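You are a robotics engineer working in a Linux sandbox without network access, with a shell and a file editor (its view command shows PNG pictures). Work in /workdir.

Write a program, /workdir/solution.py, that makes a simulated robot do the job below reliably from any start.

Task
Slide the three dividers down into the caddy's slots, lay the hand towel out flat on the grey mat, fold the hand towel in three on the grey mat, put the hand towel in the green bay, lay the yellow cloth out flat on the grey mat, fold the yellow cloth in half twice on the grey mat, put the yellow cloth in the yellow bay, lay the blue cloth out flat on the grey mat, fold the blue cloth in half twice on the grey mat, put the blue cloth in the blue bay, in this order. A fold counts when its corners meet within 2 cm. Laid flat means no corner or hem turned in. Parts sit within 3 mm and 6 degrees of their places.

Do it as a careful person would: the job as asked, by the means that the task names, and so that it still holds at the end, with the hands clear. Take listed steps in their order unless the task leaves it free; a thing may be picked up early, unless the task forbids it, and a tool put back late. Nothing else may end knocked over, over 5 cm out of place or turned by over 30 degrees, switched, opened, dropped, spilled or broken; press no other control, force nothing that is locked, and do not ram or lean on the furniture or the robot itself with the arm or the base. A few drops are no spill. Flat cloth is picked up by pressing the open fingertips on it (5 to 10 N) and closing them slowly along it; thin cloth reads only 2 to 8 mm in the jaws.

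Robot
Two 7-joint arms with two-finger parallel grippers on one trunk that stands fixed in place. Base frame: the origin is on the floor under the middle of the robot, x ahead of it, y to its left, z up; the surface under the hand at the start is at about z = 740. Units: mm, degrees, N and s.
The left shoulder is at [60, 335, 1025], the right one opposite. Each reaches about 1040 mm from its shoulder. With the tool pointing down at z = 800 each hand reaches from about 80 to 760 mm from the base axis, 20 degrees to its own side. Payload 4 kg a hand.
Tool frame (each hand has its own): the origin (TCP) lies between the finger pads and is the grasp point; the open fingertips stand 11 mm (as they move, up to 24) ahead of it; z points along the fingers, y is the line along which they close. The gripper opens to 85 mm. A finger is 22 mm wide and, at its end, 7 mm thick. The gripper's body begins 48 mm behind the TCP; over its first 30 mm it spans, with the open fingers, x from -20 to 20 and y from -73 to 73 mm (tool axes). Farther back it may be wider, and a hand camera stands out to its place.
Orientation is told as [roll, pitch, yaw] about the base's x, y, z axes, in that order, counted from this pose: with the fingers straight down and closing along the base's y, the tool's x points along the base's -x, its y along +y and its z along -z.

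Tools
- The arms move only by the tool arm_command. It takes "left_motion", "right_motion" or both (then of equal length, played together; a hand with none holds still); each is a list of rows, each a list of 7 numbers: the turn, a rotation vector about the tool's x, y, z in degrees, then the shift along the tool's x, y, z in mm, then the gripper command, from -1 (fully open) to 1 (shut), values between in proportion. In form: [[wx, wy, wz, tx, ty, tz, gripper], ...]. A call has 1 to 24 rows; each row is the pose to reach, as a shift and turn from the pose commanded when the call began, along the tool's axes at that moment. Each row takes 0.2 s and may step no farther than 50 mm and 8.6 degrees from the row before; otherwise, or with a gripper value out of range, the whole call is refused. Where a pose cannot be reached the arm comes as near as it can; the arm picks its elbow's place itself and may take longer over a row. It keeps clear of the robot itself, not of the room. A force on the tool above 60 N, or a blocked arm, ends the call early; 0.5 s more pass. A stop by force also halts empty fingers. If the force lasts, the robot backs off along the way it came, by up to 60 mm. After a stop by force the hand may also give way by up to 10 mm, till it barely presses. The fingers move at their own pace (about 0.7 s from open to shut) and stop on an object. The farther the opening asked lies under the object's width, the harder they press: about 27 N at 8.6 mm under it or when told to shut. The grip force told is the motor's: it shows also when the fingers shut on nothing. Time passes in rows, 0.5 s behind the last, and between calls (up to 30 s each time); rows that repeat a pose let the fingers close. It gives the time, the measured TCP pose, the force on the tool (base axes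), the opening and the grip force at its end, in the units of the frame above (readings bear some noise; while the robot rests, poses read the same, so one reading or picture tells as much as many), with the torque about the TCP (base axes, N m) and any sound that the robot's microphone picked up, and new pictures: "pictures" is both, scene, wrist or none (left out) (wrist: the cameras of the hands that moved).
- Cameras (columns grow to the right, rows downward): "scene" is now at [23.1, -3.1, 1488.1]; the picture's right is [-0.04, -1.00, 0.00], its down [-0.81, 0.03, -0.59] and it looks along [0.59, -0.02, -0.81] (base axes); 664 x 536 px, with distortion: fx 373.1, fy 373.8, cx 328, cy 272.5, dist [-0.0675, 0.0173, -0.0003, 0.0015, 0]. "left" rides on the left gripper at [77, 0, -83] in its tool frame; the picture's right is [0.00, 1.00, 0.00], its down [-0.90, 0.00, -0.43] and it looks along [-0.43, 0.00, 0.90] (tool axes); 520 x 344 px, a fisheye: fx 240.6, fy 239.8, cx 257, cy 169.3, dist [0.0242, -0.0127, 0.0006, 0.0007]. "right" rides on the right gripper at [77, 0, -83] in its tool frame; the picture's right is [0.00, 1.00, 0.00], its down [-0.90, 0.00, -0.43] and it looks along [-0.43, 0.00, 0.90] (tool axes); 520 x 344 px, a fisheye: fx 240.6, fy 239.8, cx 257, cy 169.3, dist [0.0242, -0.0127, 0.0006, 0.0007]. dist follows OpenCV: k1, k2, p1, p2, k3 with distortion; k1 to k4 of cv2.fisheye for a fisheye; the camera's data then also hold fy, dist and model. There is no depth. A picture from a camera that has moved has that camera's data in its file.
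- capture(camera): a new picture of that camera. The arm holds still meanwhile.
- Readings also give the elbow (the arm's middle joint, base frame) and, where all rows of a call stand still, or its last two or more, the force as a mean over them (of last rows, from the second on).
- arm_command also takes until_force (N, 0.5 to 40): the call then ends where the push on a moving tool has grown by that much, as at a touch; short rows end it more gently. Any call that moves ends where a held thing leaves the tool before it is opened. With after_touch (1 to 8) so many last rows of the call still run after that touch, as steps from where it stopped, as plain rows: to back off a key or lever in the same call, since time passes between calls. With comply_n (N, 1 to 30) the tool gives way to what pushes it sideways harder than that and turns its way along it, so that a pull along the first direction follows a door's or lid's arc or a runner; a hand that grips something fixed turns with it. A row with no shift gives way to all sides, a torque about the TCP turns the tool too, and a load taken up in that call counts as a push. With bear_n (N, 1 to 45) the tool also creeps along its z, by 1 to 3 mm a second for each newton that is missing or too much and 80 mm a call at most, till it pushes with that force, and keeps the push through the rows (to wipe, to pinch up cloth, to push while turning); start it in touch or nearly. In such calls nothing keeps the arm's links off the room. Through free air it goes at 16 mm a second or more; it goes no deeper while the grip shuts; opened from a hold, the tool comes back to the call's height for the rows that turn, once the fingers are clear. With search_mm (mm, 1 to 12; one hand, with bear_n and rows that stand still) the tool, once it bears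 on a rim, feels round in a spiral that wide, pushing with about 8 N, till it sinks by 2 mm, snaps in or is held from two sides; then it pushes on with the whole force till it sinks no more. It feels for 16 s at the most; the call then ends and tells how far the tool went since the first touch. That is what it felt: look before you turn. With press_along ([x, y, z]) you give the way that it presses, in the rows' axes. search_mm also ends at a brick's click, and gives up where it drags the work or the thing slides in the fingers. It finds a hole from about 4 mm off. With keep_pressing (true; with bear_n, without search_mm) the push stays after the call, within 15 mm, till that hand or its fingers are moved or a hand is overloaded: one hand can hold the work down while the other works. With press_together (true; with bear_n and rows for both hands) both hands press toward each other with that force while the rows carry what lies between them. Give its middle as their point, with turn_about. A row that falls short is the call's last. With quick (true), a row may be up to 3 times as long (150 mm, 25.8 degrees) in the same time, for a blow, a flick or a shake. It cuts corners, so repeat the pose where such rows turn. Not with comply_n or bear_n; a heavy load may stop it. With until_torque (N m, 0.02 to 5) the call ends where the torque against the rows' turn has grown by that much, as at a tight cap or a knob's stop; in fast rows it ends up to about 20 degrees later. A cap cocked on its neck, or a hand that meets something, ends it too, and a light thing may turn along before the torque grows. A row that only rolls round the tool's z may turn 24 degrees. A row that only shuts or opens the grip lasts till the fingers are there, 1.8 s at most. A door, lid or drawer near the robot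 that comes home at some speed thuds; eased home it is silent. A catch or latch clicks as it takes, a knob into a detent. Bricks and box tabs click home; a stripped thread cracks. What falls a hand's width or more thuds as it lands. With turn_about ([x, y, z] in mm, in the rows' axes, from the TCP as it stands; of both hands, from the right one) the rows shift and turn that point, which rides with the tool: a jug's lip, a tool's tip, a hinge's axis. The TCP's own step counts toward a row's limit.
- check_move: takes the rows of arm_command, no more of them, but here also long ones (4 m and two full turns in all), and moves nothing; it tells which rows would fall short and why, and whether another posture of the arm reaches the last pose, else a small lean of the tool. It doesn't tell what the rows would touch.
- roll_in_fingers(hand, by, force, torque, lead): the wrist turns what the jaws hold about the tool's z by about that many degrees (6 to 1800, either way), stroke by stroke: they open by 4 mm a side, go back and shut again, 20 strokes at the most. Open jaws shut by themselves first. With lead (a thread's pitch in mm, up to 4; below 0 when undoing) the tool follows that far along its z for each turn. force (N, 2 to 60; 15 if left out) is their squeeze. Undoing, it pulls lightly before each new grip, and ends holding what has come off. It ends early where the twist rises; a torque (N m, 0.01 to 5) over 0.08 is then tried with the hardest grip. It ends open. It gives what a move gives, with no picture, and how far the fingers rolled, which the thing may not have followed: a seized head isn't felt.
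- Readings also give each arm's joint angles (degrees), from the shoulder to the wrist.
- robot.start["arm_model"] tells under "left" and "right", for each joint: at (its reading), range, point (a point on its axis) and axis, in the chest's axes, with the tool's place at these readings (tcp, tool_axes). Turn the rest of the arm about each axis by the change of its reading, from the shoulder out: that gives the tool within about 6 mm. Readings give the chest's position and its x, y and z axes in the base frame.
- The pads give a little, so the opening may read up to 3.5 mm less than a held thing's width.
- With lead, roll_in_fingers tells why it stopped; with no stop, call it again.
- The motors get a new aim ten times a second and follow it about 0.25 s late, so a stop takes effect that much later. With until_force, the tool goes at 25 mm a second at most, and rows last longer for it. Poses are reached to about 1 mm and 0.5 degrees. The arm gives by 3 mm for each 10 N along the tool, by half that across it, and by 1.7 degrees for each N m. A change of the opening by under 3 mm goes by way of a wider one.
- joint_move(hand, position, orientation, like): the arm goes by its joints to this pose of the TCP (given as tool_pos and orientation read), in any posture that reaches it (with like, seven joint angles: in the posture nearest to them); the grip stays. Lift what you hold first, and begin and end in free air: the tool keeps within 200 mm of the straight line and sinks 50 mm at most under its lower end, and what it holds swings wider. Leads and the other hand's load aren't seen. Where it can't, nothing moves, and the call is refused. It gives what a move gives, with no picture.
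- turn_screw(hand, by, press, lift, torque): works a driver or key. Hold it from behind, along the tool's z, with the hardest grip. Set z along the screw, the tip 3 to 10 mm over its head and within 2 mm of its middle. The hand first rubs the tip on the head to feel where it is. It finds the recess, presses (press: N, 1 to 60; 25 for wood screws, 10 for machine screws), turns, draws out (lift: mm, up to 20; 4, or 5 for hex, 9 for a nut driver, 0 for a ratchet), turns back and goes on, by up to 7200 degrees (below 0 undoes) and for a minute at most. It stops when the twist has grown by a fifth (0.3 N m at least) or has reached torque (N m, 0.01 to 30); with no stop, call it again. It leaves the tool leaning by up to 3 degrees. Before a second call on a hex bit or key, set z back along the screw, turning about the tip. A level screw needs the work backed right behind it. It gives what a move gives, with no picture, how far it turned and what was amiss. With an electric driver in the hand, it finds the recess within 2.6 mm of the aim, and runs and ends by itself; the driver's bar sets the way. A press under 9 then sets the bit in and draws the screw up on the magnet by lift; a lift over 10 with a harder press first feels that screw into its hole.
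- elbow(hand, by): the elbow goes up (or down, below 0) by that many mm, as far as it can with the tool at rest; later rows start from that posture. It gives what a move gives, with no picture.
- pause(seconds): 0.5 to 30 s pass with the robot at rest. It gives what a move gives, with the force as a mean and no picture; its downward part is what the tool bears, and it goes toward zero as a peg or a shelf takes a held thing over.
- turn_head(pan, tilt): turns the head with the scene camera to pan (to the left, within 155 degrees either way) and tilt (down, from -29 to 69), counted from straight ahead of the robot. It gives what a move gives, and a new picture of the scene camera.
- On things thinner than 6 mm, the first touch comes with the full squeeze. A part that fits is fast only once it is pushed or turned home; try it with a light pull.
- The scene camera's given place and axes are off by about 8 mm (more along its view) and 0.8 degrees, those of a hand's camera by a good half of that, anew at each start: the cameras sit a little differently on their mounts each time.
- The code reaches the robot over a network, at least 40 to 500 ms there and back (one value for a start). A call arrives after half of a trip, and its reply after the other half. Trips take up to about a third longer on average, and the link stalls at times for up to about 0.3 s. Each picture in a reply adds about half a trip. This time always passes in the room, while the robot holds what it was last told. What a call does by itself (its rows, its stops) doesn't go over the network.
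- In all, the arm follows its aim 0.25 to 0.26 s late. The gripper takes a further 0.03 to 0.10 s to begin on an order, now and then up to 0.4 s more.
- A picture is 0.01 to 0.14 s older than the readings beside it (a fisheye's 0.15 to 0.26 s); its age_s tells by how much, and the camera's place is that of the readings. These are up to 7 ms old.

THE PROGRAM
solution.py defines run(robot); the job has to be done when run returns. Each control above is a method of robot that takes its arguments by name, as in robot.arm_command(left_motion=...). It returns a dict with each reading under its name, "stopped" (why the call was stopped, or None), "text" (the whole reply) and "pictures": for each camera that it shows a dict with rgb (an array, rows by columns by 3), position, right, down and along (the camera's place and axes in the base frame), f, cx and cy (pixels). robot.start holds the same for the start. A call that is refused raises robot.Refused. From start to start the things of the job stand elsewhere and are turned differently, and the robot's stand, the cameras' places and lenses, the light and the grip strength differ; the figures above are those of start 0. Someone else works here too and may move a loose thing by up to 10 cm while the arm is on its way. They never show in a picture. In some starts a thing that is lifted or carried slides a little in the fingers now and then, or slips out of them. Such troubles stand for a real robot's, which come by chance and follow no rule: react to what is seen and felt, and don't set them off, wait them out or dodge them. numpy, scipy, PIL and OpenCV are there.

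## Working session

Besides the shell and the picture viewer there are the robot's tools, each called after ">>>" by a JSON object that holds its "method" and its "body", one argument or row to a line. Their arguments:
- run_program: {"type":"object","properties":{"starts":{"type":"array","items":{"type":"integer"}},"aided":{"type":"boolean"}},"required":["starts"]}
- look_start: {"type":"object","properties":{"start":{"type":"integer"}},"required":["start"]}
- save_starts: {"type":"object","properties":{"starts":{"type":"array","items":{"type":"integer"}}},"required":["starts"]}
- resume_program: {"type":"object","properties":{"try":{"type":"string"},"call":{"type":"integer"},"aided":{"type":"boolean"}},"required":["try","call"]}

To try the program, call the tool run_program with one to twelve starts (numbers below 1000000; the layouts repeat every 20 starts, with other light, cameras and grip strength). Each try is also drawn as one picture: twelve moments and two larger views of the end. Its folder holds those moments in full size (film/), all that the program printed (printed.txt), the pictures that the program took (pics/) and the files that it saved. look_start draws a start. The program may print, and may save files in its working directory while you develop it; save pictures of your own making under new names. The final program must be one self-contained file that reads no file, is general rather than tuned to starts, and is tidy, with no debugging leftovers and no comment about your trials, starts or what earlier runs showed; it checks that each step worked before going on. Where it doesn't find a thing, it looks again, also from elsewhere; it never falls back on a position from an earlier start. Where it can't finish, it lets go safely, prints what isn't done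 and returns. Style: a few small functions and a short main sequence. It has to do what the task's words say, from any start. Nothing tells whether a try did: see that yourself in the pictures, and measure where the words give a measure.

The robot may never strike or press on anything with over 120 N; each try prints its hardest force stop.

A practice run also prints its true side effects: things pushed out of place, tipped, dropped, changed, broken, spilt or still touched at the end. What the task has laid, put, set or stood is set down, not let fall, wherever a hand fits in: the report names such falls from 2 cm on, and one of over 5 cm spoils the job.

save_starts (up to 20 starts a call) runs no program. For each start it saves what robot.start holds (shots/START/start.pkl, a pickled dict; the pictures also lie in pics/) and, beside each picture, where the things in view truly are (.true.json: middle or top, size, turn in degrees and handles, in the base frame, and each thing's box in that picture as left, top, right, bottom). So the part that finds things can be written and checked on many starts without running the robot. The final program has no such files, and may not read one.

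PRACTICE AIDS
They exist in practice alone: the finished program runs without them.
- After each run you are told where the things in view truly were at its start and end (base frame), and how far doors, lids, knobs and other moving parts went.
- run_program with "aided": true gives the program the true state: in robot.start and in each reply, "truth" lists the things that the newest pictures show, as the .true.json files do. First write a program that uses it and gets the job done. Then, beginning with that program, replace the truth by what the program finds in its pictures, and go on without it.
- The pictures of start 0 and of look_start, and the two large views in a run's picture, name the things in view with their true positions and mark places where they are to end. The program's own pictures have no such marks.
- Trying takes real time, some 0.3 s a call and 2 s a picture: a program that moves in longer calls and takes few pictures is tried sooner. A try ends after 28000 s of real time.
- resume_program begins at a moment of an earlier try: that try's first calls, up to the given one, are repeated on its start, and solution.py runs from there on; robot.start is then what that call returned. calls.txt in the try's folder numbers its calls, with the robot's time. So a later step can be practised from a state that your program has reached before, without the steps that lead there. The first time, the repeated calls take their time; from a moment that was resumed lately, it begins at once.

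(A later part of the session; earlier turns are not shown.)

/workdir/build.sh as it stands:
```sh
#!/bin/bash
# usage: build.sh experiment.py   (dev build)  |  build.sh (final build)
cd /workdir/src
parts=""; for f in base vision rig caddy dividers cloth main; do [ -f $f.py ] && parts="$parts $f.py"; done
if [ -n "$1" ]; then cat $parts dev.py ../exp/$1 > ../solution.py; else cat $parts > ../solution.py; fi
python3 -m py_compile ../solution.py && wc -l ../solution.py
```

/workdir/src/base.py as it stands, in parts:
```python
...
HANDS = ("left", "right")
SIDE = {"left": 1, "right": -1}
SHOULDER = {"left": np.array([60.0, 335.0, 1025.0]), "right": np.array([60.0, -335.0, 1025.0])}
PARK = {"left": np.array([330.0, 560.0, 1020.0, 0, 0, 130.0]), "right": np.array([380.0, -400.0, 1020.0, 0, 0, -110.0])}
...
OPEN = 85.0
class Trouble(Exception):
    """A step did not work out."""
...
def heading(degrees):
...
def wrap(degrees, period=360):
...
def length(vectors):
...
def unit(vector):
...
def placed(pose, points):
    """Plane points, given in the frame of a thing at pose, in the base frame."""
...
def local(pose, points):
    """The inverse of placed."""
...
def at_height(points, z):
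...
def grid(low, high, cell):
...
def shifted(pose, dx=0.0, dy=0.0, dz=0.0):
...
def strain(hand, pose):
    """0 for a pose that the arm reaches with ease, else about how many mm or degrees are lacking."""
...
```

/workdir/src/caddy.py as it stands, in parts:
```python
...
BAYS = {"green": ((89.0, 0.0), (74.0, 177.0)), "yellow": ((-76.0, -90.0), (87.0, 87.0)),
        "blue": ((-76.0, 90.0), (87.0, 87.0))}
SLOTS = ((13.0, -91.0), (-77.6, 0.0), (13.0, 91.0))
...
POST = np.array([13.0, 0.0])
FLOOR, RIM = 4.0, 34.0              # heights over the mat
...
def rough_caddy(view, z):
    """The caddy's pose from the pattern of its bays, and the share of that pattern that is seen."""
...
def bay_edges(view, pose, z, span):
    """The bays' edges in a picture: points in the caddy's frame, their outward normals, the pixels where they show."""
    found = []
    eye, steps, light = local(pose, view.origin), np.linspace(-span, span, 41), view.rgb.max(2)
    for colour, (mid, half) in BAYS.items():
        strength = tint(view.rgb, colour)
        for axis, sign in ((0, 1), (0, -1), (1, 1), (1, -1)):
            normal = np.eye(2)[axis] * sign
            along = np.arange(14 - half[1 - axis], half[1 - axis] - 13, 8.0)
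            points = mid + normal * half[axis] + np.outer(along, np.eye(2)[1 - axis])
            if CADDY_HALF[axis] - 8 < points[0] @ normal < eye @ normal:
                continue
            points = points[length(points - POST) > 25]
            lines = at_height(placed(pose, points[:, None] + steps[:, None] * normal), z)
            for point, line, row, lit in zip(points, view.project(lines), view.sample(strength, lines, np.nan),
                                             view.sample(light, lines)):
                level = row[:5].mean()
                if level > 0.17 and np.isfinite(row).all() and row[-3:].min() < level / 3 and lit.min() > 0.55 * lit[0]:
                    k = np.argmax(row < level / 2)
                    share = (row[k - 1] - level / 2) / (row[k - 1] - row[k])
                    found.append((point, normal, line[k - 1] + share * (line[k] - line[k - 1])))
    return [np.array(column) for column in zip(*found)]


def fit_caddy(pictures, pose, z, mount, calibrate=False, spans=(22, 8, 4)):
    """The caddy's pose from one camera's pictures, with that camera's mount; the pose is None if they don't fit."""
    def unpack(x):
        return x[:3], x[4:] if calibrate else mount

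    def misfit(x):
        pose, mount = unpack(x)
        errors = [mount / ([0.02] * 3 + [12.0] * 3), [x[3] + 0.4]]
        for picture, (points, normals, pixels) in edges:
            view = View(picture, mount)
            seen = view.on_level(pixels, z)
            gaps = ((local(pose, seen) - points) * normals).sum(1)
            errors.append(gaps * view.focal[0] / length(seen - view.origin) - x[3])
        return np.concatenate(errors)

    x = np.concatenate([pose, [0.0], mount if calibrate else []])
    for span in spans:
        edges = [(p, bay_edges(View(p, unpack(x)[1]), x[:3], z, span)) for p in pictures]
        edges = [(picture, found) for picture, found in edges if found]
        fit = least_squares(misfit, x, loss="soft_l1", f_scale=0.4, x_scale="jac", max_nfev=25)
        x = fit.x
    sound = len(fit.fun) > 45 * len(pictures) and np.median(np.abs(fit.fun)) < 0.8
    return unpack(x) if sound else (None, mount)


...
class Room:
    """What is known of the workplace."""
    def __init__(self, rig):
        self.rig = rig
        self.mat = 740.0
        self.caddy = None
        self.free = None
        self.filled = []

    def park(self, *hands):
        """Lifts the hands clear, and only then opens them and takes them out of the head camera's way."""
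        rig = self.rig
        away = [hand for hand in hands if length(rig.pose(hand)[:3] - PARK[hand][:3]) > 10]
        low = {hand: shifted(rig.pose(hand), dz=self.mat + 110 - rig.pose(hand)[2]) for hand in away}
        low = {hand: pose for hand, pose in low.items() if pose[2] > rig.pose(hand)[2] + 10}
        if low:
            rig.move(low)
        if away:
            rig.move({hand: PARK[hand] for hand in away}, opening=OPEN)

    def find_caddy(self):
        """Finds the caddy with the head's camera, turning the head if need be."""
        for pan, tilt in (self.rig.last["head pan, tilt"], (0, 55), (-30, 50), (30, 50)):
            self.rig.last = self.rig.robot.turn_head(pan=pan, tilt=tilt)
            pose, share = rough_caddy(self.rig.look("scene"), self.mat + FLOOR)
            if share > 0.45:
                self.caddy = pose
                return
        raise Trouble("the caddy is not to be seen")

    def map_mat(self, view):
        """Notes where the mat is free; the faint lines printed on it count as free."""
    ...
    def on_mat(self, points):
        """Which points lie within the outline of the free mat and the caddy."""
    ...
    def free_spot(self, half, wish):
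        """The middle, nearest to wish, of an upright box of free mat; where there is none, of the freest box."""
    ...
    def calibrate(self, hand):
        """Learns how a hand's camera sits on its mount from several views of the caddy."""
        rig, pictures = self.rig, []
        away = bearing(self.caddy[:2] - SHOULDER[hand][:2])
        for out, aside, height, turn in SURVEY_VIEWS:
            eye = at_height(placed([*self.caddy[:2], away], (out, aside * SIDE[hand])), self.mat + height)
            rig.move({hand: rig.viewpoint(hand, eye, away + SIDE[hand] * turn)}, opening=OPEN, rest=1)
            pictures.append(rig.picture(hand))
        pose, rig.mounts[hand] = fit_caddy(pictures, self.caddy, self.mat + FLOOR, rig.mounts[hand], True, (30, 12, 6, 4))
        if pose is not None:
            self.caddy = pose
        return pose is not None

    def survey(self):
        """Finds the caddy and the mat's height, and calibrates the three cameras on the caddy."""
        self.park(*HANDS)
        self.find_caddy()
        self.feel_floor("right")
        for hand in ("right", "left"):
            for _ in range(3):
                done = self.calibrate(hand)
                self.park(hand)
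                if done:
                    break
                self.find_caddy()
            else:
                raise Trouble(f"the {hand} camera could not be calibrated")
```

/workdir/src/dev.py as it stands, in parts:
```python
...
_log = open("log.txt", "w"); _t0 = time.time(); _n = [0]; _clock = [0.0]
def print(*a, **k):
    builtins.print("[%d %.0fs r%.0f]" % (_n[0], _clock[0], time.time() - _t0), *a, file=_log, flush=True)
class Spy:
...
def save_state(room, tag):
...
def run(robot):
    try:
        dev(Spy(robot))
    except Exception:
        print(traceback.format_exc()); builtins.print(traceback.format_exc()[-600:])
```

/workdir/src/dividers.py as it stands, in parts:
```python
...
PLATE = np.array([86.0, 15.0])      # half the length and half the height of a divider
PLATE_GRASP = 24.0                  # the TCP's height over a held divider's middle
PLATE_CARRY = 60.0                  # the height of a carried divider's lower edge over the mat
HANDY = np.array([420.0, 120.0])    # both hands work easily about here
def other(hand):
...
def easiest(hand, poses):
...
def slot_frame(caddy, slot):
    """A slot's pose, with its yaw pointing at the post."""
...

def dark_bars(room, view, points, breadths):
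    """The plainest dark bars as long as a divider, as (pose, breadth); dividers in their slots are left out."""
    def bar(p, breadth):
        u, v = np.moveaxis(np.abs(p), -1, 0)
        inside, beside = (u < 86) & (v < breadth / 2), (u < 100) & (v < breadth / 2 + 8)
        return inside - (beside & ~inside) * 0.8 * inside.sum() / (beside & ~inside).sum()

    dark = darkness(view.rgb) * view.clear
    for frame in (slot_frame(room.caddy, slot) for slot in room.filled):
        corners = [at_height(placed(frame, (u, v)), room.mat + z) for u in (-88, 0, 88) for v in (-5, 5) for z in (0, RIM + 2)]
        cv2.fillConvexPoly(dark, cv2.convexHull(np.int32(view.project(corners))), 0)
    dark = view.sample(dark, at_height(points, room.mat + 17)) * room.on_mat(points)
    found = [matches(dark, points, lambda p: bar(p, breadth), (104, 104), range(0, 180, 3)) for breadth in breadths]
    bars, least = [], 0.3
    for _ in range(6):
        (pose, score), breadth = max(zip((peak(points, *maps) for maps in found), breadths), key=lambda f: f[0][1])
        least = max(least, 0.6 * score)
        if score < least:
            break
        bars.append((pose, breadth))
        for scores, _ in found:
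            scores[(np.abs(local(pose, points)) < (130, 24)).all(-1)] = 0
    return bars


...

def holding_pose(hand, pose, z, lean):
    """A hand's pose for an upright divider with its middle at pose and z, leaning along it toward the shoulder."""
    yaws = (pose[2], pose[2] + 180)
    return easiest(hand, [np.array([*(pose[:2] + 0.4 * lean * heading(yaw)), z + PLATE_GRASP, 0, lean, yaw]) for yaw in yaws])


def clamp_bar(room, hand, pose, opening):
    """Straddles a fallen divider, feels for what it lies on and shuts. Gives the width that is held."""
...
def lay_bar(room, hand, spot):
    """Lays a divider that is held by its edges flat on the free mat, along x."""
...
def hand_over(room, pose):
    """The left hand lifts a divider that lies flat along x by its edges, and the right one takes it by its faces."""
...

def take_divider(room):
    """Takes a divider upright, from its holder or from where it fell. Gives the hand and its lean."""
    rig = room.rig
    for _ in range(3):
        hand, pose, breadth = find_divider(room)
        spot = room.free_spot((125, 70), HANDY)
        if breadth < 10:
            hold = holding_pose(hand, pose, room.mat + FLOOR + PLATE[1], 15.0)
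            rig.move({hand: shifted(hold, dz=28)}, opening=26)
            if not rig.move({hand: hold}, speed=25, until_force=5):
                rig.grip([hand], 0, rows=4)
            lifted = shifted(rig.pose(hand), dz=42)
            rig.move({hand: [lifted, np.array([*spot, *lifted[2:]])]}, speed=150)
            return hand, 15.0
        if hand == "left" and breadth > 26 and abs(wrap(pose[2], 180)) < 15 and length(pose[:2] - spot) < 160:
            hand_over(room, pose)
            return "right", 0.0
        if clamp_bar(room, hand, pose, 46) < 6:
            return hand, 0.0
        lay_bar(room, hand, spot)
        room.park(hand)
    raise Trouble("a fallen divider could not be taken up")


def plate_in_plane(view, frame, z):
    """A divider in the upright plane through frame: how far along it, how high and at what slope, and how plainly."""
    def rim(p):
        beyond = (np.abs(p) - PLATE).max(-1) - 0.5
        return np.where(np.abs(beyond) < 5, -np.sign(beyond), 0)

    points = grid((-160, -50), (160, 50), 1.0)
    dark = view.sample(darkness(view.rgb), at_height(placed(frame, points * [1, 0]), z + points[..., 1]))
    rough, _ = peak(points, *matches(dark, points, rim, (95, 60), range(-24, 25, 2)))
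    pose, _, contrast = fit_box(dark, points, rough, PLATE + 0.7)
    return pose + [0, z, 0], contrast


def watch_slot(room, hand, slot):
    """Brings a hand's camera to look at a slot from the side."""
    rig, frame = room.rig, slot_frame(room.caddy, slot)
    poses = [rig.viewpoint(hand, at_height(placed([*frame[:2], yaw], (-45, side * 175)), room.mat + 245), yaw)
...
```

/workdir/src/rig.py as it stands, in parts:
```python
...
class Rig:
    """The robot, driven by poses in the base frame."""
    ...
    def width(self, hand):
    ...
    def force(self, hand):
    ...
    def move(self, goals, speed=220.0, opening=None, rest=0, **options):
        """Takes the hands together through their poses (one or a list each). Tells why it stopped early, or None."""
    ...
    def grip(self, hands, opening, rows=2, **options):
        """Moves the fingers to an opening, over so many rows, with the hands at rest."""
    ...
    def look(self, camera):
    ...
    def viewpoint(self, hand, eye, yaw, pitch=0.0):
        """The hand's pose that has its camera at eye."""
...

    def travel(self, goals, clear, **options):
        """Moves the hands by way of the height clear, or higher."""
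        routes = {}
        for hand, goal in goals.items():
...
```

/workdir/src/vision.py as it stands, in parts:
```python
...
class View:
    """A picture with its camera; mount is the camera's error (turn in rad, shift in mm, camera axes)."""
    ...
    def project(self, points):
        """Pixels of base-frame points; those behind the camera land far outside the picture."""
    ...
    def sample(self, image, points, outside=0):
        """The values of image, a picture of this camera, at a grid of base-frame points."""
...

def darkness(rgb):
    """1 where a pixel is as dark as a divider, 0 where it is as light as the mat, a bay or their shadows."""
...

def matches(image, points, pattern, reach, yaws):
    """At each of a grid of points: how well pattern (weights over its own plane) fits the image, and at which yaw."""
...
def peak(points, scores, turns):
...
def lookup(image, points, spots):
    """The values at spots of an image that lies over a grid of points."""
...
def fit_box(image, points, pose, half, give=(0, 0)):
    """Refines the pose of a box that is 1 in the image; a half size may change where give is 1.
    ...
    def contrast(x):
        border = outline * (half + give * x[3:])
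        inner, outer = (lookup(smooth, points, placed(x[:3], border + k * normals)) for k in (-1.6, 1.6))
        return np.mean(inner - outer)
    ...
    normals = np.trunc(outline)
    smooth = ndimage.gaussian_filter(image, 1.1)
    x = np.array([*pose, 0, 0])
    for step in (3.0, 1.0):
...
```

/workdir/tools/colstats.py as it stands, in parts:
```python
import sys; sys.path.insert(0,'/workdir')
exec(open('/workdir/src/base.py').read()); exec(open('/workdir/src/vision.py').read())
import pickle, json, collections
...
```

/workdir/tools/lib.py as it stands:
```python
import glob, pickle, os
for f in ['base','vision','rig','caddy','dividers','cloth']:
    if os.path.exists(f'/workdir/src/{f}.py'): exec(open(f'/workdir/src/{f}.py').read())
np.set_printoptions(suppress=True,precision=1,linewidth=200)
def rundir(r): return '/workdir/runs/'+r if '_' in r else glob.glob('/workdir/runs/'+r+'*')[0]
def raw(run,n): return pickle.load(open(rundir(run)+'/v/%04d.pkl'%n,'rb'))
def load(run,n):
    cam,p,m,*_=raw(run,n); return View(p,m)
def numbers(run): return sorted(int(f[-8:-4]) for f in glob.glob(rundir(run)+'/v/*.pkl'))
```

View /workdir/view/a.png

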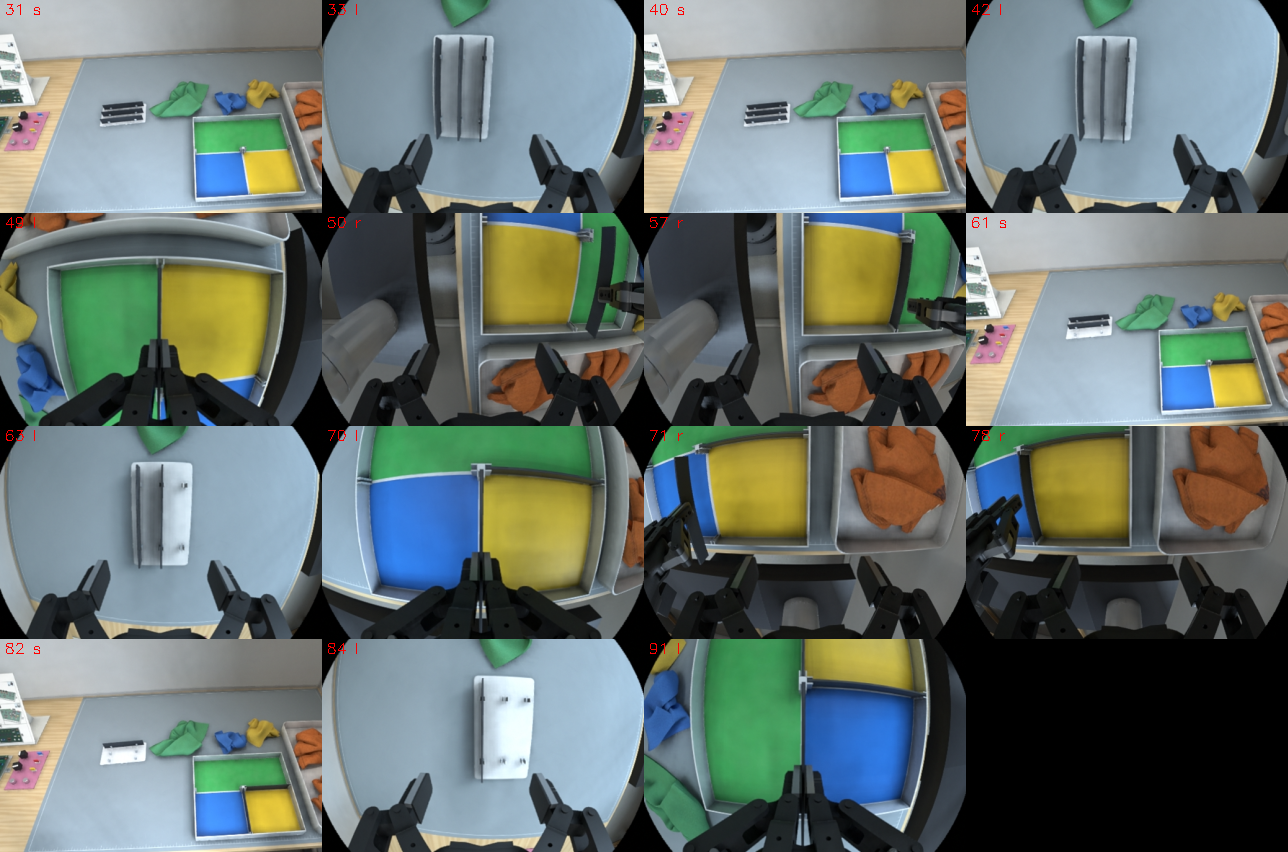

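View /workdir/view/b.png

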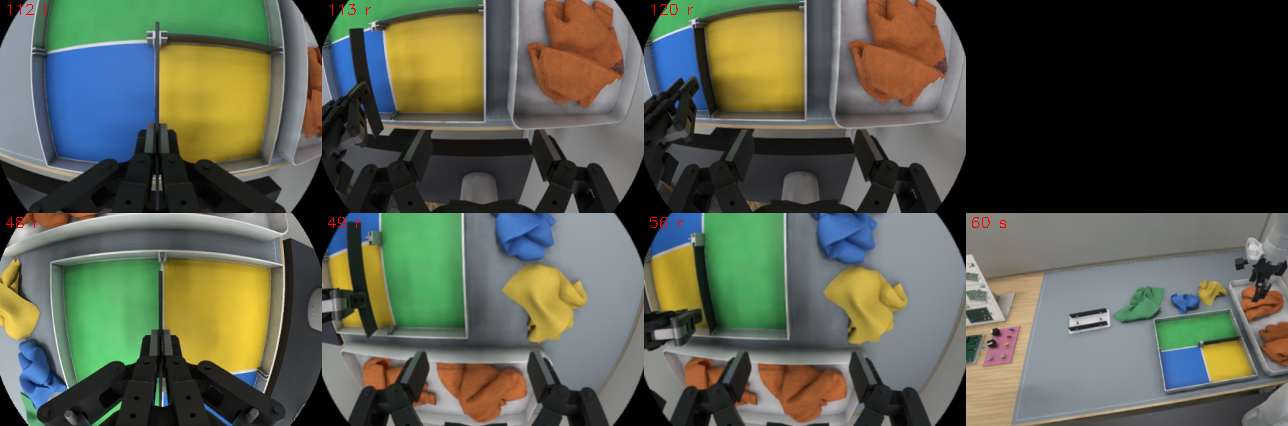

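```bash
cd /workdir; python3 - <<'E'
p='src/dividers.py'; s=open(p).read()
a=s.index('def dark_bars'); b=s.index('def holding_pose')
s=s[:a]+'''def bar_plainness(light, points, pose, breadth):
    """By what share a bar is darker than what lies beside it, all along, and than what lies beyond both its ends."""
    def at(u, v):
        return lookup(light, points, placed(pose, np.stack(np.broadcast_arrays(u, v), -1)))

    along, ends = np.linspace(-76, 76, 20), np.array([-1.0, 1.0])
    beside = np.minimum(at(along, breadth / 2 + 4), at(along, -breadth / 2 - 4))
    return min(np.percentile(1 - at(along, 0) / beside, 30), 1.3 * (1 - np.median(at(along, 0)) / at(94 * ends, 0)).min())


def dark_bars(room, view, points, breadths):
    """Dark bars as long as a divider, as (pose, breadth, plainness); dividers in their slots are left out."""
    def bar(p, breadth):
        u, v = np.moveaxis(np.abs(p), -1, 0)
        inside, beside = (u < 86) & (v < breadth / 2), (u < 100) & (v < breadth / 2 + 8)
        return inside - (beside & ~inside) * 0.8 * inside.sum() / (beside & ~inside).sum()

    usable = view.clear.copy()
    for frame in (slot_frame(room.caddy, slot) for slot in room.filled):
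        corners = [at_height(placed(frame, (u, v)), room.mat + z) for u in (-88, 0, 88) for v in (-5, 5) for z in (0, RIM + 2)]
        cv2.fillConvexPoly(usable, cv2.convexHull(np.int32(view.project(corners))), 0)
    level, cell = at_height(points, room.mat + 20), points[1, 0, 0] - points[0, 0, 0]
    light = view.sample(lightness(view.rgb), level, 1)
    dark = np.clip((0.78 - light / ndimage.grey_closing(light, int(48 / cell))) / 0.3, 0, 1)
    dark *= view.sample(usable, level) * room.on_mat(points)
    found = [matches(dark, points, lambda p: bar(p, breadth), (104, 104), range(0, 180, 3)) for breadth in breadths]
    bars = []
    for _ in range(8):
        (pose, score), breadth = max(zip((peak(points, *maps) for maps in found), breadths), key=lambda f: f[0][1])
        if score < 0.2:
            break
        for scores, turns in found:
            scores[(np.abs(local(pose, points)) < (130, 22)).all(-1) & (np.abs(wrap(turns - pose[2], 180)) < 20)] = 0
        pose, half, _ = fit_box(dark, points, pose, np.array([86.5, breadth / 2]), give=(0, 1))
        bars.append((pose, 2 * abs(half[1]), bar_plainness(light, points, pose, 2 * abs(half[1]))))
    return sorted(bars, key=lambda bar: -bar[2])


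def look_at_bar(room, hand, guess):
    """Looks straight down on a divider near guess, on a fallen one first. Gives its pose and its breadth, or None."""
    def rank(bar):
        aside = abs(local(bar[0], view.origin)[1])
        return aside - 200 * (bar[1] > 11 + 0.14 * aside)

    rig = room.rig
    for _ in range(4):
        rig.travel({hand: easiest(hand, [
            rig.viewpoint(hand, at_height(guess[:2] - 45 * heading(yaw), room.mat + 255), yaw, pitch)
            for yaw in (guess[2], guess[2] + 180) for pitch in (0, 10)])}, room.mat + 110, opening=OPEN, rest=1)
        view = rig.look(hand)
        bars = dark_bars(room, view, grid(guess[:2] - 150, guess[:2] + 150, 1.5), (5, 14, 30))
        bars = [bar for bar in bars if bar[1] < 38 and bar[2] > 0.27]
        if not bars:
            return None
        pose, breadth, _ = min(bars, key=rank)
        if (np.abs(local(pose, guess)) < (25, 10)).all():
            return pose, breadth
        guess = pose
    return None


def find_divider(room):
    """A divider that is in no slot yet: the hand to take it with, its pose and its breadth seen from above."""
    view = room.rig.look("scene")
    room.map_mat(view)
    guesses = [bar[0] for bar in dark_bars(room, view, grid((200, -500), (950, 700), 2.5), (12, 26))[:3]]
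    for guess in guesses + [np.array([*placed(room.caddy, mid), room.caddy[2] + 90]) for mid, _ in BAYS.values()]:
        hand = min(HANDS, key=lambda h: length(guess[:2] - SHOULDER[h][:2]))
        room.park(other(hand))
        found = look_at_bar(room, hand, guess)
        if found:
            return hand, *found
    raise Trouble("no divider is to be seen")


'''+s[b:]
open(p,'w').write(s)
p='src/vision.py'; s=open(p).read()
a=s.index('def darkness'); b=s.index('def matches')
s=s[:a]+'''def lightness(rgb):
    """Brightness, in which the bays' colours count about as light as the mat."""
    return (rgb * np.float32([1.3, 1.15, 1.0])).max(-1) + 1


def darkness(rgb):
    """1 where a pixel is as dark as a divider's face, 0 where it is as light as the mat, a bay or their shadows."""
    light = lightness(rgb)
    return np.clip((0.6 - light / np.percentile(light, 72)) / 0.2, 0, 1).astype(np.float32)


'''+s[b:]
s=s.replace('''lookup(smooth, points, placed(x[:3], border + k * normals)) for k in (-1.6, 1.6))''','''lookup(smooth, points, placed(x[:3], border + k * normals)) for k in (-1.3 * cell, 1.3 * cell))''')
s=s.replace("    smooth = ndimage.gaussian_filter(image, 1.1)\n","    smooth, cell = ndimage.gaussian_filter(image, 0.9), points[1, 0, 0] - points[0, 0, 0]\n")
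open(p,'w').write(s)
E
cat > tools/t_div.py <<'E'
import sys,time
exec(open('tools/lib.py').read())
for run,ns in [('008_start0',[31,33,61,63,82,84]),('008_start104',[32,34,36,43,55,57]),('008_start112',[31,33,37]),('008_start115',[32,34,36,55]),('007_start0',[45,54]),('008_start107',None),('008_start103',None)]:
    room=Room(None); d=pickle.load(open(f'runs/{run}/state_survey.pkl','rb'))[0]; room.__dict__.update(d); room.filled=[]
    if ns is None: ns=[n for n in numbers(run) if n>30][:2]
    for n in ns:
        v=load(run,n); t=time.time()
        if raw(run,n)[0]=='scene':
            room.map_mat(v); bars=dark_bars(room,v,grid((200,-500),(950,700),2.5),(12,26))
        else:
            g=v.origin[:2]+45*unit(v.axes[:2,2]); bars=dark_bars(room,v,grid(g-150,g+150,1.5),(5,14,30))
        print(run[4:],n,raw(run,n)[0][0],'%.1fs'%(time.time()-t),' '.join('(%.0f %.0f %.0f b%.0f p%.2f)'%(*p,b,q) for p,b,q in bars[:5]))
E
python3 tools/t_div.py
```

```text
start0 31 s 2.3s (702 317 95 b28 p0.65) (664 313 95 b26 p0.65) (626 310 95 b24 p0.54) (616 -436 104 b11 p0.09) (549 -367 1 b29 p-0.03)
start0 33 l 1.8s (703 306 93 b10 p0.38) (629 297 93 b5 p0.28) (666 284 94 b6 p-0.02)
start0 61 s 2.7s (703 317 94 b28 p0.67) (465 -250 91 b20 p0.60) (666 313 94 b26 p0.54) (615 -436 104 b11 p0.08) (549 -367 1 b29 p-0.03)
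start0 63 l 1.4s (669 281 92 b5 p0.18) (705 294 93 b6 p0.05)
start0 82 s 2.1s (465 -250 91 b20 p0.59) (705 317 94 b27 p0.56) (380 -160 -0 b17 p0.27) (616 -436 104 b11 p0.08) (549 -367 1 b29 p-0.01)
start0 84 l 1.1s (706 304 93 b5 p0.39) (720 329 93 b6 p0.17)
start104 32 s 1.8s (664 336 67 b19 p0.64) (700 322 67 b20 p0.63) (629 350 66 b17 p0.59) (623 80 91 b11 p0.13) (395 -361 -1 b29 p0.04)
start104 34 l 1.3s (637 363 67 b6 p0.25) (712 351 67 b11 p0.03) (678 366 67 b7 p-0.04)
start104 36 l 1.1s (634 354 67 b11 p0.42) (671 350 67 b5 p0.30) (704 332 67 b7 p0.06)
start104 43 l 1.2s (636 360 67 b13 p0.30) (703 326 67 b5 p0.26) (683 374 67 b9 p-0.07) (658 347 90 b17 p-0.71)
start104 55 r 1.8s (635 -399 -0 b16 p0.09) (619 -297 91 b13 p0.01) (639 -448 41 b7 p-0.01) (667 -220 0 b6 p-0.06) (590 -428 63 b6 p-0.06)
start104 57 r 1.7s (615 -398 0 b18 p0.08) (593 -424 66 b7 p0.04) (617 -316 90 b14 p0.04) (644 -445 40 b7 p0.00) (614 -379 0 b11 p-0.04)
start112 31 s 1.7s (718 407 102 b31 p0.75) (680 399 102 b29 p0.73) (642 390 102 b28 p0.71) (635 90 91 b15 p0.47) (271 -65 89 b17 p-0.02)
start112 33 r 1.1s (272 -91 90 b7 p-0.00) (271 -125 90 b7 p-0.01)
start112 37 r 1.1s (356 9 2 b9 p0.11) (272 -67 90 b6 p0.02)
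start115 32 s 1.7s (699 400 114 b30 p0.72) (665 383 115 b28 p0.71) (631 366 115 b27 p0.69) (618 89 91 b12 p0.26) (362 -340 -0 b27 p0.07)
start115 34 l 1.2s (704 382 116 b11 p0.61) (671 365 116 b7 p0.55) (638 347 116 b6 p0.38)
start115 36 l 1.5s (643 339 115 b10 p0.50) (709 372 116 b8 p0.25) (676 356 116 b5 p0.17)
start115 55 r 0.8s 
start0 45 s 2.0s (708 318 95 b28 p0.66) (465 -251 91 b20 p0.60) (671 314 95 b27 p0.49) (616 -437 104 b12 p0.11) (548 -367 1 b29 p-0.02)
start0 54 l 1.3s (524 30 -0 b18 p-0.00) (701 237 30 b33 p-0.16) (703 185 75 b12 p-0.96) (663 122 133 b7 p-147.59) (683 161 102 b8 p-205.77)
start107 31 s 1.9s (685 352 79 b25 p0.72) (723 347 79 b26 p0.70) (647 361 79 b23 p0.65) (637 68 90 b11 p0.15) (535 -372 -1 b27 p-0.04)
start107 33 l 1.1s (626 349 80 b6 p0.39) (700 333 80 b10 p-0.01) (662 330 80 b6 p-0.01)
start103 32 s 1.8s (635 253 92 b26 p0.79) (673 255 92 b27 p0.79) (597 252 92 b25 p0.76) (588 35 91 b14 p0.46) (226 -222 90 b10 p0.06)
start103 34 l 0.9s (560 -120 90 b5 p-0.00)
```

```bash
cd /workdir; python3 - <<'E'
p='src/rig.py'; s=open(p).read()
s=s.replace('''    def travel(self, goals''','''    def overlook(self, hand, point, height, yaw, pitch=0.0):
        """The hand's pose that has its camera so high over a point, with that point amid what the fingers leave in view."""
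        back = height * np.tan(np.radians(10 - pitch)) * heading(yaw)
        return self.viewpoint(hand, point + np.array([*-back, height]), yaw, pitch)

    def travel(self, goals''')
open(p,'w').write(s)
p='src/dividers.py'; s=open(p).read()
s=s.replace('''        rig.travel({hand: easiest(hand, [
            rig.viewpoint(hand, at_height(guess[:2] - 45 * heading(yaw), room.mat + 255), yaw, pitch)
            for yaw in (guess[2], guess[2] + 180) for pitch in (0, 10)])}, room.mat + 110, opening=OPEN, rest=1)
''','''        poses = [rig.overlook(hand, at_height(guess, room.mat + 20), 250, yaw, pitch)
                 for yaw in (guess[2], guess[2] + 180) for pitch in (0, 10)]
        rig.travel({hand: easiest(hand, poses)}, room.mat + 110, opening=OPEN, rest=1)
''')
open(p,'w').write(s)
E
cat > tools/t_div2.py <<'E'
import sys,time
exec(open('tools/lib.py').read())
ims=[]
for run,n in [('008_start0',33),('008_start0',63),('008_start104',36),('008_start115',36),('008_start107',33)]:
    room=Room(None); d=pickle.load(open(f'runs/{run}/state_survey.pkl','rb'))[0]; room.__dict__.update(d); room.filled=[]
    room.map_mat(load(run,[k for k in numbers(run) if k>30][0]))
    v=load(run,n); v.clear[:]=1; g=v.origin[:2]+20*unit(v.axes[:2,2]); pts=grid(g-150,g+150,1.5)
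    light=v.sample(lightness(v.rgb),at_height(pts,room.mat+20),1)
    dark=np.clip((0.78-light/ndimage.grey_closing(light,32))/0.3,0,1)
    ims.append(np.vstack([light.clip(0,255),dark*255]))
    print(run[4:],n,' '.join('(%.0f %.0f %.0f b%.0f p%.2f)'%(*p,b,q) for p,b,q in dark_bars(room,v,pts,(5,14,30))[:5]))
cv2.imwrite('view/m.png',cv2.resize(np.hstack(ims).astype(np.uint8),None,fx=1.4,fy=1.4))
E
python3 tools/t_div2.py
```

```text
start0 33 (702 314 93 b10 p0.50) (665 311 94 b6 p0.40) (628 308 93 b5 p0.30) (666 284 94 b6 p-0.03) (502 422 127 b30 p-0.13)
start0 63 (704 313 93 b6 p0.45) (667 317 94 b5 p0.24) (534 436 125 b14 p0.00) (739 398 27 b23 p-0.02) (747 370 58 b7 p-0.04)
start104 36 (698 316 67 b7 p0.44) (629 343 67 b10 p0.42) (661 326 67 b5 p0.31) (523 254 68 b12 p-0.01) (533 290 67 b20 p-0.01)
start115 36 (704 383 116 b7 p0.56) (637 351 116 b9 p0.50) (668 373 116 b5 p0.34) (525 424 113 b20 p-0.01)
start107 33 (703 348 80 b9 p0.53) (629 365 80 b5 p0.41) (665 352 80 b6 p0.34) (790 491 75 b15 p-0.02) (767 403 75 b16 p-0.02)
```

View /workdir/view/m.png

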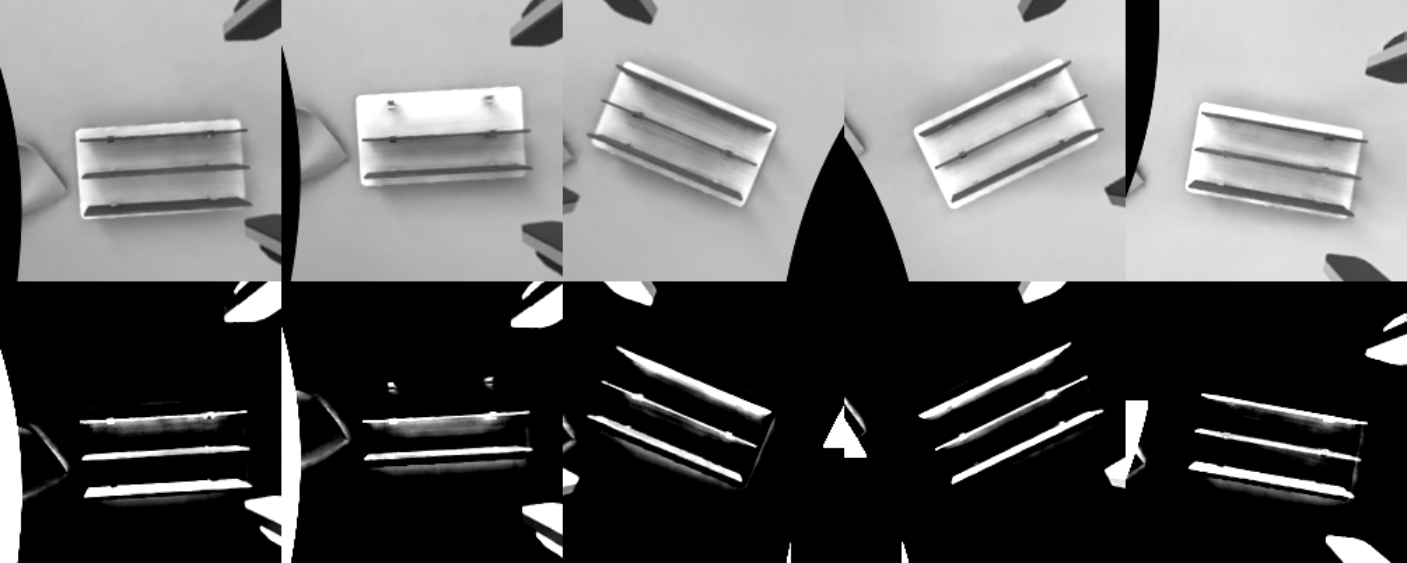

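```bash
cd /workdir; python3 - <<'E'
p='src/dividers.py'; s=open(p).read()
s=s.replace("def dark_bars(room, view, points, breadths):","def dark_bars(room, view, points, height, breadths):")
s=s.replace("at_height(points, room.mat + 20), points[1","at_height(points, room.mat + height), points[1")
s=s.replace('''        bars = dark_bars(room, view, grid(guess[:2] - 150, guess[:2] + 150, 1.5), (5, 14, 30))
        bars = [bar for bar in bars if bar[1] < 38 and bar[2] > 0.27]
''','''        points = grid(guess[:2] - 150, guess[:2] + 150, 1.5)
        bars = [bar for bar in dark_bars(room, view, points, RIM - 2, (5, 14)) if bar[1] < 20 and bar[2] > 0.19]
        bars += [bar for bar in dark_bars(room, view, points, 8, (28,)) if 20 < bar[1] < 38 and bar[2] > 0.3]
        print("bars", [(p, round(b), round(q, 2)) for p, b, q in bars])
''')
s=s.replace("grid((200, -500), (950, 700), 2.5), (12, 26))[:3]]","grid((200, -500), (950, 700), 2.5), 17, (12, 26))[:3]]")
a=s.index('def take_divider')
s=s[:a]+'''def take_divider(room):
    """Takes a divider upright, from its holder or from where it fell. Gives the hand."""
    rig = room.rig
    for _ in range(3):
        hand, pose, breadth = find_divider(room)
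        spot = room.free_spot((125, 70), HANDY)
        if breadth < 10:
            hold = holding_pose(hand, pose, room.mat + FLOOR + PLATE[1], LEAN)
            rig.move({hand: shifted(hold, dz=28)}, opening=26)
            if not rig.move({hand: hold}, speed=25, until_force=5):
                rig.grip([hand], 0, rows=4)
            rig.move({hand: shifted(rig.pose(hand), dz=42)}, speed=100)
            return hand
        if hand == "left" and breadth > 26 and abs(wrap(pose[2], 180)) < 15 and length(pose[:2] - spot) < 160:
            hand_over(room, pose)
            return "right"
        if clamp_bar(room, hand, pose, 46) < 6:
            rig.move({hand: shifted(rig.pose(hand), dz=30)}, speed=100)
            return hand
        lay_bar(room, hand, spot)
        room.park(hand)
    raise Trouble("a fallen divider could not be taken up")


def plate_in_plane(view, frame, z):
    """A divider in the upright plane through frame: how far along it, how high and at what slope, and how plainly."""
    def rim(p):
        beyond = (np.abs(p) - PLATE).max(-1) - 0.5
        return np.where(np.abs(beyond) < 5, -np.sign(beyond), 0)

    points = grid((-160, -50), (160, 50), 1.0)
    dark = view.sample(darkness(view.rgb), at_height(placed(frame, points * [1, 0]), z + points[..., 1]))
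    rough, _ = peak(points, *matches(dark, points, rim, (95, 60), range(-24, 25, 2)))
    pose, _, contrast = fit_box(dark, points, rough, PLATE + 0.7)
    return pose + [0, z, 0], contrast


def side_views(room, hand, frame, height):
    """Poses from which a hand's camera sees the faces of a divider that stands at frame."""
    return [room.rig.overlook(hand, at_height(placed([*frame[:2], yaw], (0, side * 175)), room.mat + height), 215, yaw)
            for yaw in (frame[2], frame[2] + 180) for side in (-1, 1)]


def holds_divider(rig, hand):
    return rig.opening[hand] == 0 and 1.5 < rig.width(hand) < 6


def carry_divider(room, hand, frame):
    rig = room.rig
    hover = holding_pose(hand, frame, room.mat + PLATE_CARRY + PLATE[1], LEAN * (rig.pose(hand)[4] > LEAN / 2))
    if not holds_divider(rig, hand) or rig.travel({hand: hover}, hover[2], speed=160, rest=1) or not holds_divider(rig, hand):
        raise Trouble("the divider is not in the fingers")


def inspect_grasp(room, hand):
    """Shows the held divider to the other hand. Gives the TCP's place in its frame and the pitch that levels it."""
    rig, watcher = room.rig, other(hand)
    carry_divider(room, hand, np.array([*room.free_spot((125, 70), HANDY), 0]))
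    now = rig.pose(hand)
    frame = now[[0, 1, 5]]
    poses = [pose for pose in side_views(room, watcher, frame, PLATE_CARRY - 15) if (pose[1] - now[1]) * SIDE[watcher] > 0]
    rig.travel({watcher: easiest(watcher, poses)}, room.mat + 130, opening=OPEN, rest=1)
    seen, contrast = plate_in_plane(rig.look(watcher), frame, now[2] - PLATE_GRASP)
    room.park(watcher)
    print("seen", seen, contrast, now)
    if contrast < 0.3:
        raise Trouble("the divider is not seen in the hand")
    return local(seen, (0, now[2])), now[4] + seen[2]


def sight_caddy(room, hand):
    """Corrects the caddy's pose by a picture from a hand's camera, and gives that view."""
    picture = room.rig.picture(hand)
    pose, mount = fit_caddy([picture], room.caddy, room.mat + FLOOR, room.rig.mounts[hand])
    print("caddy", pose)
    if pose is None:
        raise Trouble("the caddy is not where it was")
    room.caddy = pose
    return View(picture, mount)


def push_in(room, hand, slot, grasp, overshoot):
    """Tips one end of the held divider into its slot, slides it up to the post, levels it and pushes it home."""
    def carrying(along, z, slope):
        """The hand's pose that has the divider's middle so far toward the post, at z, with that end sloping up."""
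        ahead, up = placed([0, z, facing * slope], grasp[0])
        spot = placed(frame, (along + facing * ahead, 0))
        return np.array([*spot, up, 0, grasp[1] - facing * slope, frame[2] + 90 - 90 * facing])

    rig = room.rig
    carry_divider(room, hand, slot_frame(room.caddy, slot))
    sight_caddy(room, hand)
    frame = slot_frame(room.caddy, slot)
    facing = np.sign(heading(rig.pose(hand)[5]) @ heading(frame[2]))
    home, rim = room.mat + FLOOR + PLATE[1], room.mat + RIM + PLATE[1]
    rig.move({hand: carrying(-3, rim + 9, -3)}, speed=60)
    stopped = rig.move({hand: [carrying(-3, rim - 0.5, -3), carrying(overshoot, rim - 0.5, -3),
                               carrying(overshoot, rim - 4, 0), carrying(0, rim - 8, 0)]}, speed=14, rest=2)
    print("force", rig.force(hand), rig.last[hand + "_wrist_torque"], rig.pose(hand) - carrying(0, rim - 8, 0))
    if not stopped and rig.force(hand)[2] < 6:
        rig.move({hand: carrying(0, home - 5, 0)}, speed=20, until_force=12)
        print("home", rig.force(hand), rig.pose(hand) - carrying(0, home, 0))
        if rig.pose(hand)[2] < carrying(0, home + 4, 0)[2]:
            rig.grip([hand], 24)
    rig.move({hand: shifted(rig.pose(hand), dz=50)}, speed=60, rest=1)
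    if rig.opening[hand] == 0:
        raise Trouble("the divider did not go in")


def seated(room, hand, slot):
    """Whether a hand's camera shows a divider level and at the bottom of this slot."""
    frame, home = slot_frame(room.caddy, slot), room.mat + FLOOR + PLATE[1]
    pose = min(side_views(room, hand, frame, FLOOR + PLATE[1]),
               key=lambda p: 10 * strain(hand, p) + length(p[:2] - room.caddy[:2]) + abs(wrap(p[5] - room.rig.pose(hand)[5])))
    room.rig.travel({hand: pose}, room.mat + 110, opening=OPEN, rest=1)
    view = sight_caddy(room, hand)
    (along, z, slope), contrast = plate_in_plane(view, slot_frame(room.caddy, slot), home)
    print("seated", along, z - home, slope, contrast)
    return contrast > 0.3 and abs(along) < 10 and abs(z - home) < 3.5 and abs(slope) < 1.6


def fit_divider(room, slot):
    rig, hand = room.rig, "left"
    for overshoot in (1.0, 2.0, 0.0, 1.0, 3.0, -1.0, 1.0, 2.0):
        try:
            if not holds_divider(rig, hand):
                room.park(*HANDS)
                hand = take_divider(room)
            grasp = inspect_grasp(room, hand)
            room.find_caddy()
            push_in(room, hand, slot, grasp, overshoot)
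            if seated(room, hand, slot):
                room.filled.append(slot)
                return
        except Trouble as trouble:
            print("Trying again:", trouble)
    raise Trouble("a slot is still empty")
'''
s=s.replace('''PLATE_CARRY = 60.0 ''','''LEAN = 15.0                         # the hand leans along a divider by so much, which gives its camera a view of the caddy
PLATE_CARRY = 60.0 ''')
open(p,'w').write(s)

p='src/caddy.py'; s=open(p).read()
s=s.replace('''        errors = [mount / ([0.02] * 3 + [12.0] * 3), [x[3] + 0.4]]
''','''        errors = [mount / ([0.02] * 3 + [12.0] * 3), [x[3] + 0.4], (pose - start) / [6, 6, 2]]
''').replace('''    x = np.concatenate([pose, [0.0], mount if calibrate else []])
''','''    start, x = pose, np.concatenate([pose, [0.0], mount if calibrate else []])
''').replace('''    sound = len(fit.fun) > 45 * len(pictures) and np.median(np.abs(fit.fun)) < 0.8
''','''    sound = np.sum(np.abs(fit.fun[10:]) < 0.8) > max(20 * len(pictures), 0.5 * len(fit.fun[10:]))
''')
s=s.replace('''        for pan, tilt in (self.rig.last["head pan, tilt"], (0, 55), (-30, 50), (30, 50)):
            self.rig.last = self.rig.robot.turn_head(pan=pan, tilt=tilt)
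            pose, share = rough_caddy(self.rig.look("scene"), self.mat + FLOOR)
            if share > 0.45:
                self.caddy = pose
                return
''','''        for turn in (None, (-30, 50), (30, 50), (0, 55)):
            if turn:
                self.rig.last = self.rig.robot.turn_head(pan=turn[0], tilt=turn[1])
            pose, share = rough_caddy(self.rig.look("scene"), self.mat + FLOOR)
            if share > 0.45:
                if self.caddy is None or length(pose[:2] - self.caddy[:2]) > 25 or abs(wrap(pose[2] - self.caddy[2])) > 8:
                    self.caddy = pose
                return
''')
s=s.replace('''        if away:
            rig.move({hand: PARK[hand] for hand in away}, opening=OPEN)''','''        if away:
            rig.move({hand: PARK[hand] for hand in away}, opening=OPEN, rest=1)''')
open(p,'w').write(s)
E
cat > exp/div.py <<'E'
def dev(robot):
    room = Room(Rig(robot))
    room.survey()
    print(room.mat, room.caddy, {h: np.r_[np.degrees(m[:3]), m[3:]] for h, m in room.rig.mounts.items()})
    save_state(room, "survey")
    for slot in SLOTS:
        fit_divider(room, slot)
    room.park(*HANDS)
    save_state(room, "div")
E
cat > tools/t_fit.py <<'E'
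exec(open('tools/lib.py').read())
for run,ns in [('008_start0',[49,50,70,71,78,91]),('008_start115',[112,113,120]),('008_start112',[46]),('008_start104',[64])]:
    d=pickle.load(open(f'runs/{run}/state_survey.pkl','rb'))[0]
    for n in ns:
        cam,p,m,*_=raw(run,n)
        print(run,n,[fit_caddy([p],d['caddy']+e,d['mat']+4,m)[0] for e in ([0,0,0],[12,-12,3],[60,0,0])])
E
python3 tools/t_fit.py
```

```text
008_start0 49 [array([ 442.1, -164.6,    0.1]), array([ 442.1, -164.6,    0.1]), array([ 503.7, -164.9,    0.1])]
008_start0 50 [array([ 441.5, -165.2,    0.1]), array([ 441.5, -165.2,    0.2]), array([ 502.3, -165. ,    0.2])]
008_start0 70 [array([ 441.7, -165.2,   -0. ]), array([ 441.7, -165.2,   -0. ]), None]
008_start0 71 [array([ 441.3, -165.3,   -0. ]), array([ 441.3, -165.3,   -0. ]), array([ 502.3, -165.4,   -0.1])]
008_start0 78 [array([ 441.7, -165.2,    0. ]), array([ 441.8, -165.2,    0. ]), None]
008_start0 91 [array([ 442.7, -165.2,    0.1]), array([ 442.7, -174.7,    0.1]), None]
008_start115 112 [array([ 441.4, -164.2,   -0.2]), array([ 441.4, -164.2,   -0.2]), None]
008_start115 113 [array([ 441.3, -164.2,    0.2]), array([ 441.3, -164.2,    0.2]), array([ 502.1, -164.3,    0.1])]
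008_start115 120 [array([ 442.6, -163.4,    0. ]), array([ 442.6, -176.9,    0.1]), None]
008_start112 46 [None, None, None]
008_start104 64 [array([ 440.2, -165.9,   -0. ]), array([ 440.2, -165.9,   -0. ]), array([ 501.9, -165.8,    0.1])]
```

```bash
cd /workdir; python3 - <<'E'
p='src/caddy.py'; s=open(p).read()
s=s.replace('''            points = points[length(points - POST) > 25]
''','''            points, facing = points[length(points - POST) > 25], (points[0] - eye) @ normal > 25
''')
s=s.replace('''                level = row[:5].mean()
                if level > 0.17 and np.isfinite(row).all() and row[-3:].min() < level / 3 and lit.min() > 0.55 * lit[0]:
                    k = np.argmax(row < level / 2)
''','''                dim, coloured = lit.min() < 0.55 * lit[0], row[:5].mean() > 0.17
                row = row * lit if dim else row
                level = row[:5].mean()
                if coloured and np.isfinite(row).all() and row[-3:].min() < level / 3 < row[0] / 2 and (facing or not dim):
                    k = np.argmax(row < level / 2)
''')
s=s.replace('''    sound = np.sum(np.abs(fit.fun[10:]) < 0.8) > max(20 * len(pictures), 0.5 * len(fit.fun[10:]))
''','''    near = np.abs(fit.fun[10:]) < 0.8
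    sound = edges and near.mean() > 0.5 and np.abs(np.vstack([found[1] for _, found in edges]))[near].sum(0).min() >= 6
''')
open(p,'w').write(s)
E
python3 tools/t_fit.py
```

```text
008_start0 49 [array([ 442.1, -164.7,    0.1]), array([ 442.1, -164.7,    0.1]), None]
008_start0 50 [array([ 441.5, -165.2,    0.1]), array([ 441.5, -165.2,    0.2]), None]
008_start0 70 [array([ 441.5, -165.1,   -0.2]), array([ 441.5, -165.2,   -0.1]), None]
008_start0 71 [array([ 441.2, -165.3,   -0. ]), array([ 441.2, -165.3,   -0. ]), None]
008_start0 78 [array([ 441.7, -165.3,    0. ]), array([ 441.8, -165.2,    0.1]), None]
008_start0 91 [array([ 442.7, -165.1,    0.1]), array([ 442.7, -165.4,    0.1]), None]
008_start115 112 [array([ 441.2, -164.4,   -0.3]), array([ 441.2, -164.4,   -0.3]), None]
008_start115 113 [array([ 441. , -164.4,    0. ]), array([ 441. , -164.4,    0. ]), None]
008_start115 120 [array([ 442.3, -163.9,   -0.1]), array([ 442.3, -163.9,   -0.1]), None]
008_start112 46 [None, None, None]
008_start104 64 [array([ 440.8, -165.8,    0.1]), array([ 441.2, -165.7,    0.1]), None]
```

```bash
cd /workdir; python3 - <<'E'
p='src/caddy.py'; s=open(p).read()
s=s.replace('''                if self.caddy is None or length(pose[:2] - self.caddy[:2]) > 25 or abs(wrap(pose[2] - self.caddy[2])) > 8:
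                    self.caddy = pose
''','''                if not self.sure or length(pose[:2] - self.caddy[:2]) > 25 or abs(wrap(pose[2] - self.caddy[2])) > 8:
                    self.caddy = pose
''').replace('''        self.caddy = None
''','''        self.caddy = None
        self.sure = False           # whether a hand's camera has confirmed the caddy's pose
''').replace('''        if pose is not None:
            self.caddy = pose
        return pose is not None
''','''        self.sure = pose is not None
        if self.sure:
            self.caddy = pose
        return self.sure
''').replace("calibrates the three cameras on the caddy","calibrates the hands' cameras on the caddy")
open(p,'w').write(s)
p='src/dividers.py'; s=open(p).read()
s=s.replace('''    if pose is None:
        raise Trouble("the caddy is not where it was")''','''    room.sure = pose is not None
    if not room.sure:
        raise Trouble("the caddy is not where it was")''')
open(p,'w').write(s)
p='src/dev.py'; s=open(p).read()
s=s.replace('''def print(*a, **k):
''','''_fails = [0]; MAX_FAILS = [4]
def print(*a, **k):
    if a and a[0] == "Trying again:":
        _fails[0] += 1
        if _fails[0] > MAX_FAILS[0]:
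            builtins.print("GIVING UP", *a, file=_log, flush=True); raise SystemError("dev: too many troubles")
''').replace("print(traceback.format_exc()); builtins.print(traceback.format_exc()[-600:])","print(traceback.format_exc()[-700:]); builtins.print(traceback.format_exc()[-80:])")
open(p,'w').write(s)
E
./build.sh div.py
```

```text
849 ../solution.py
```

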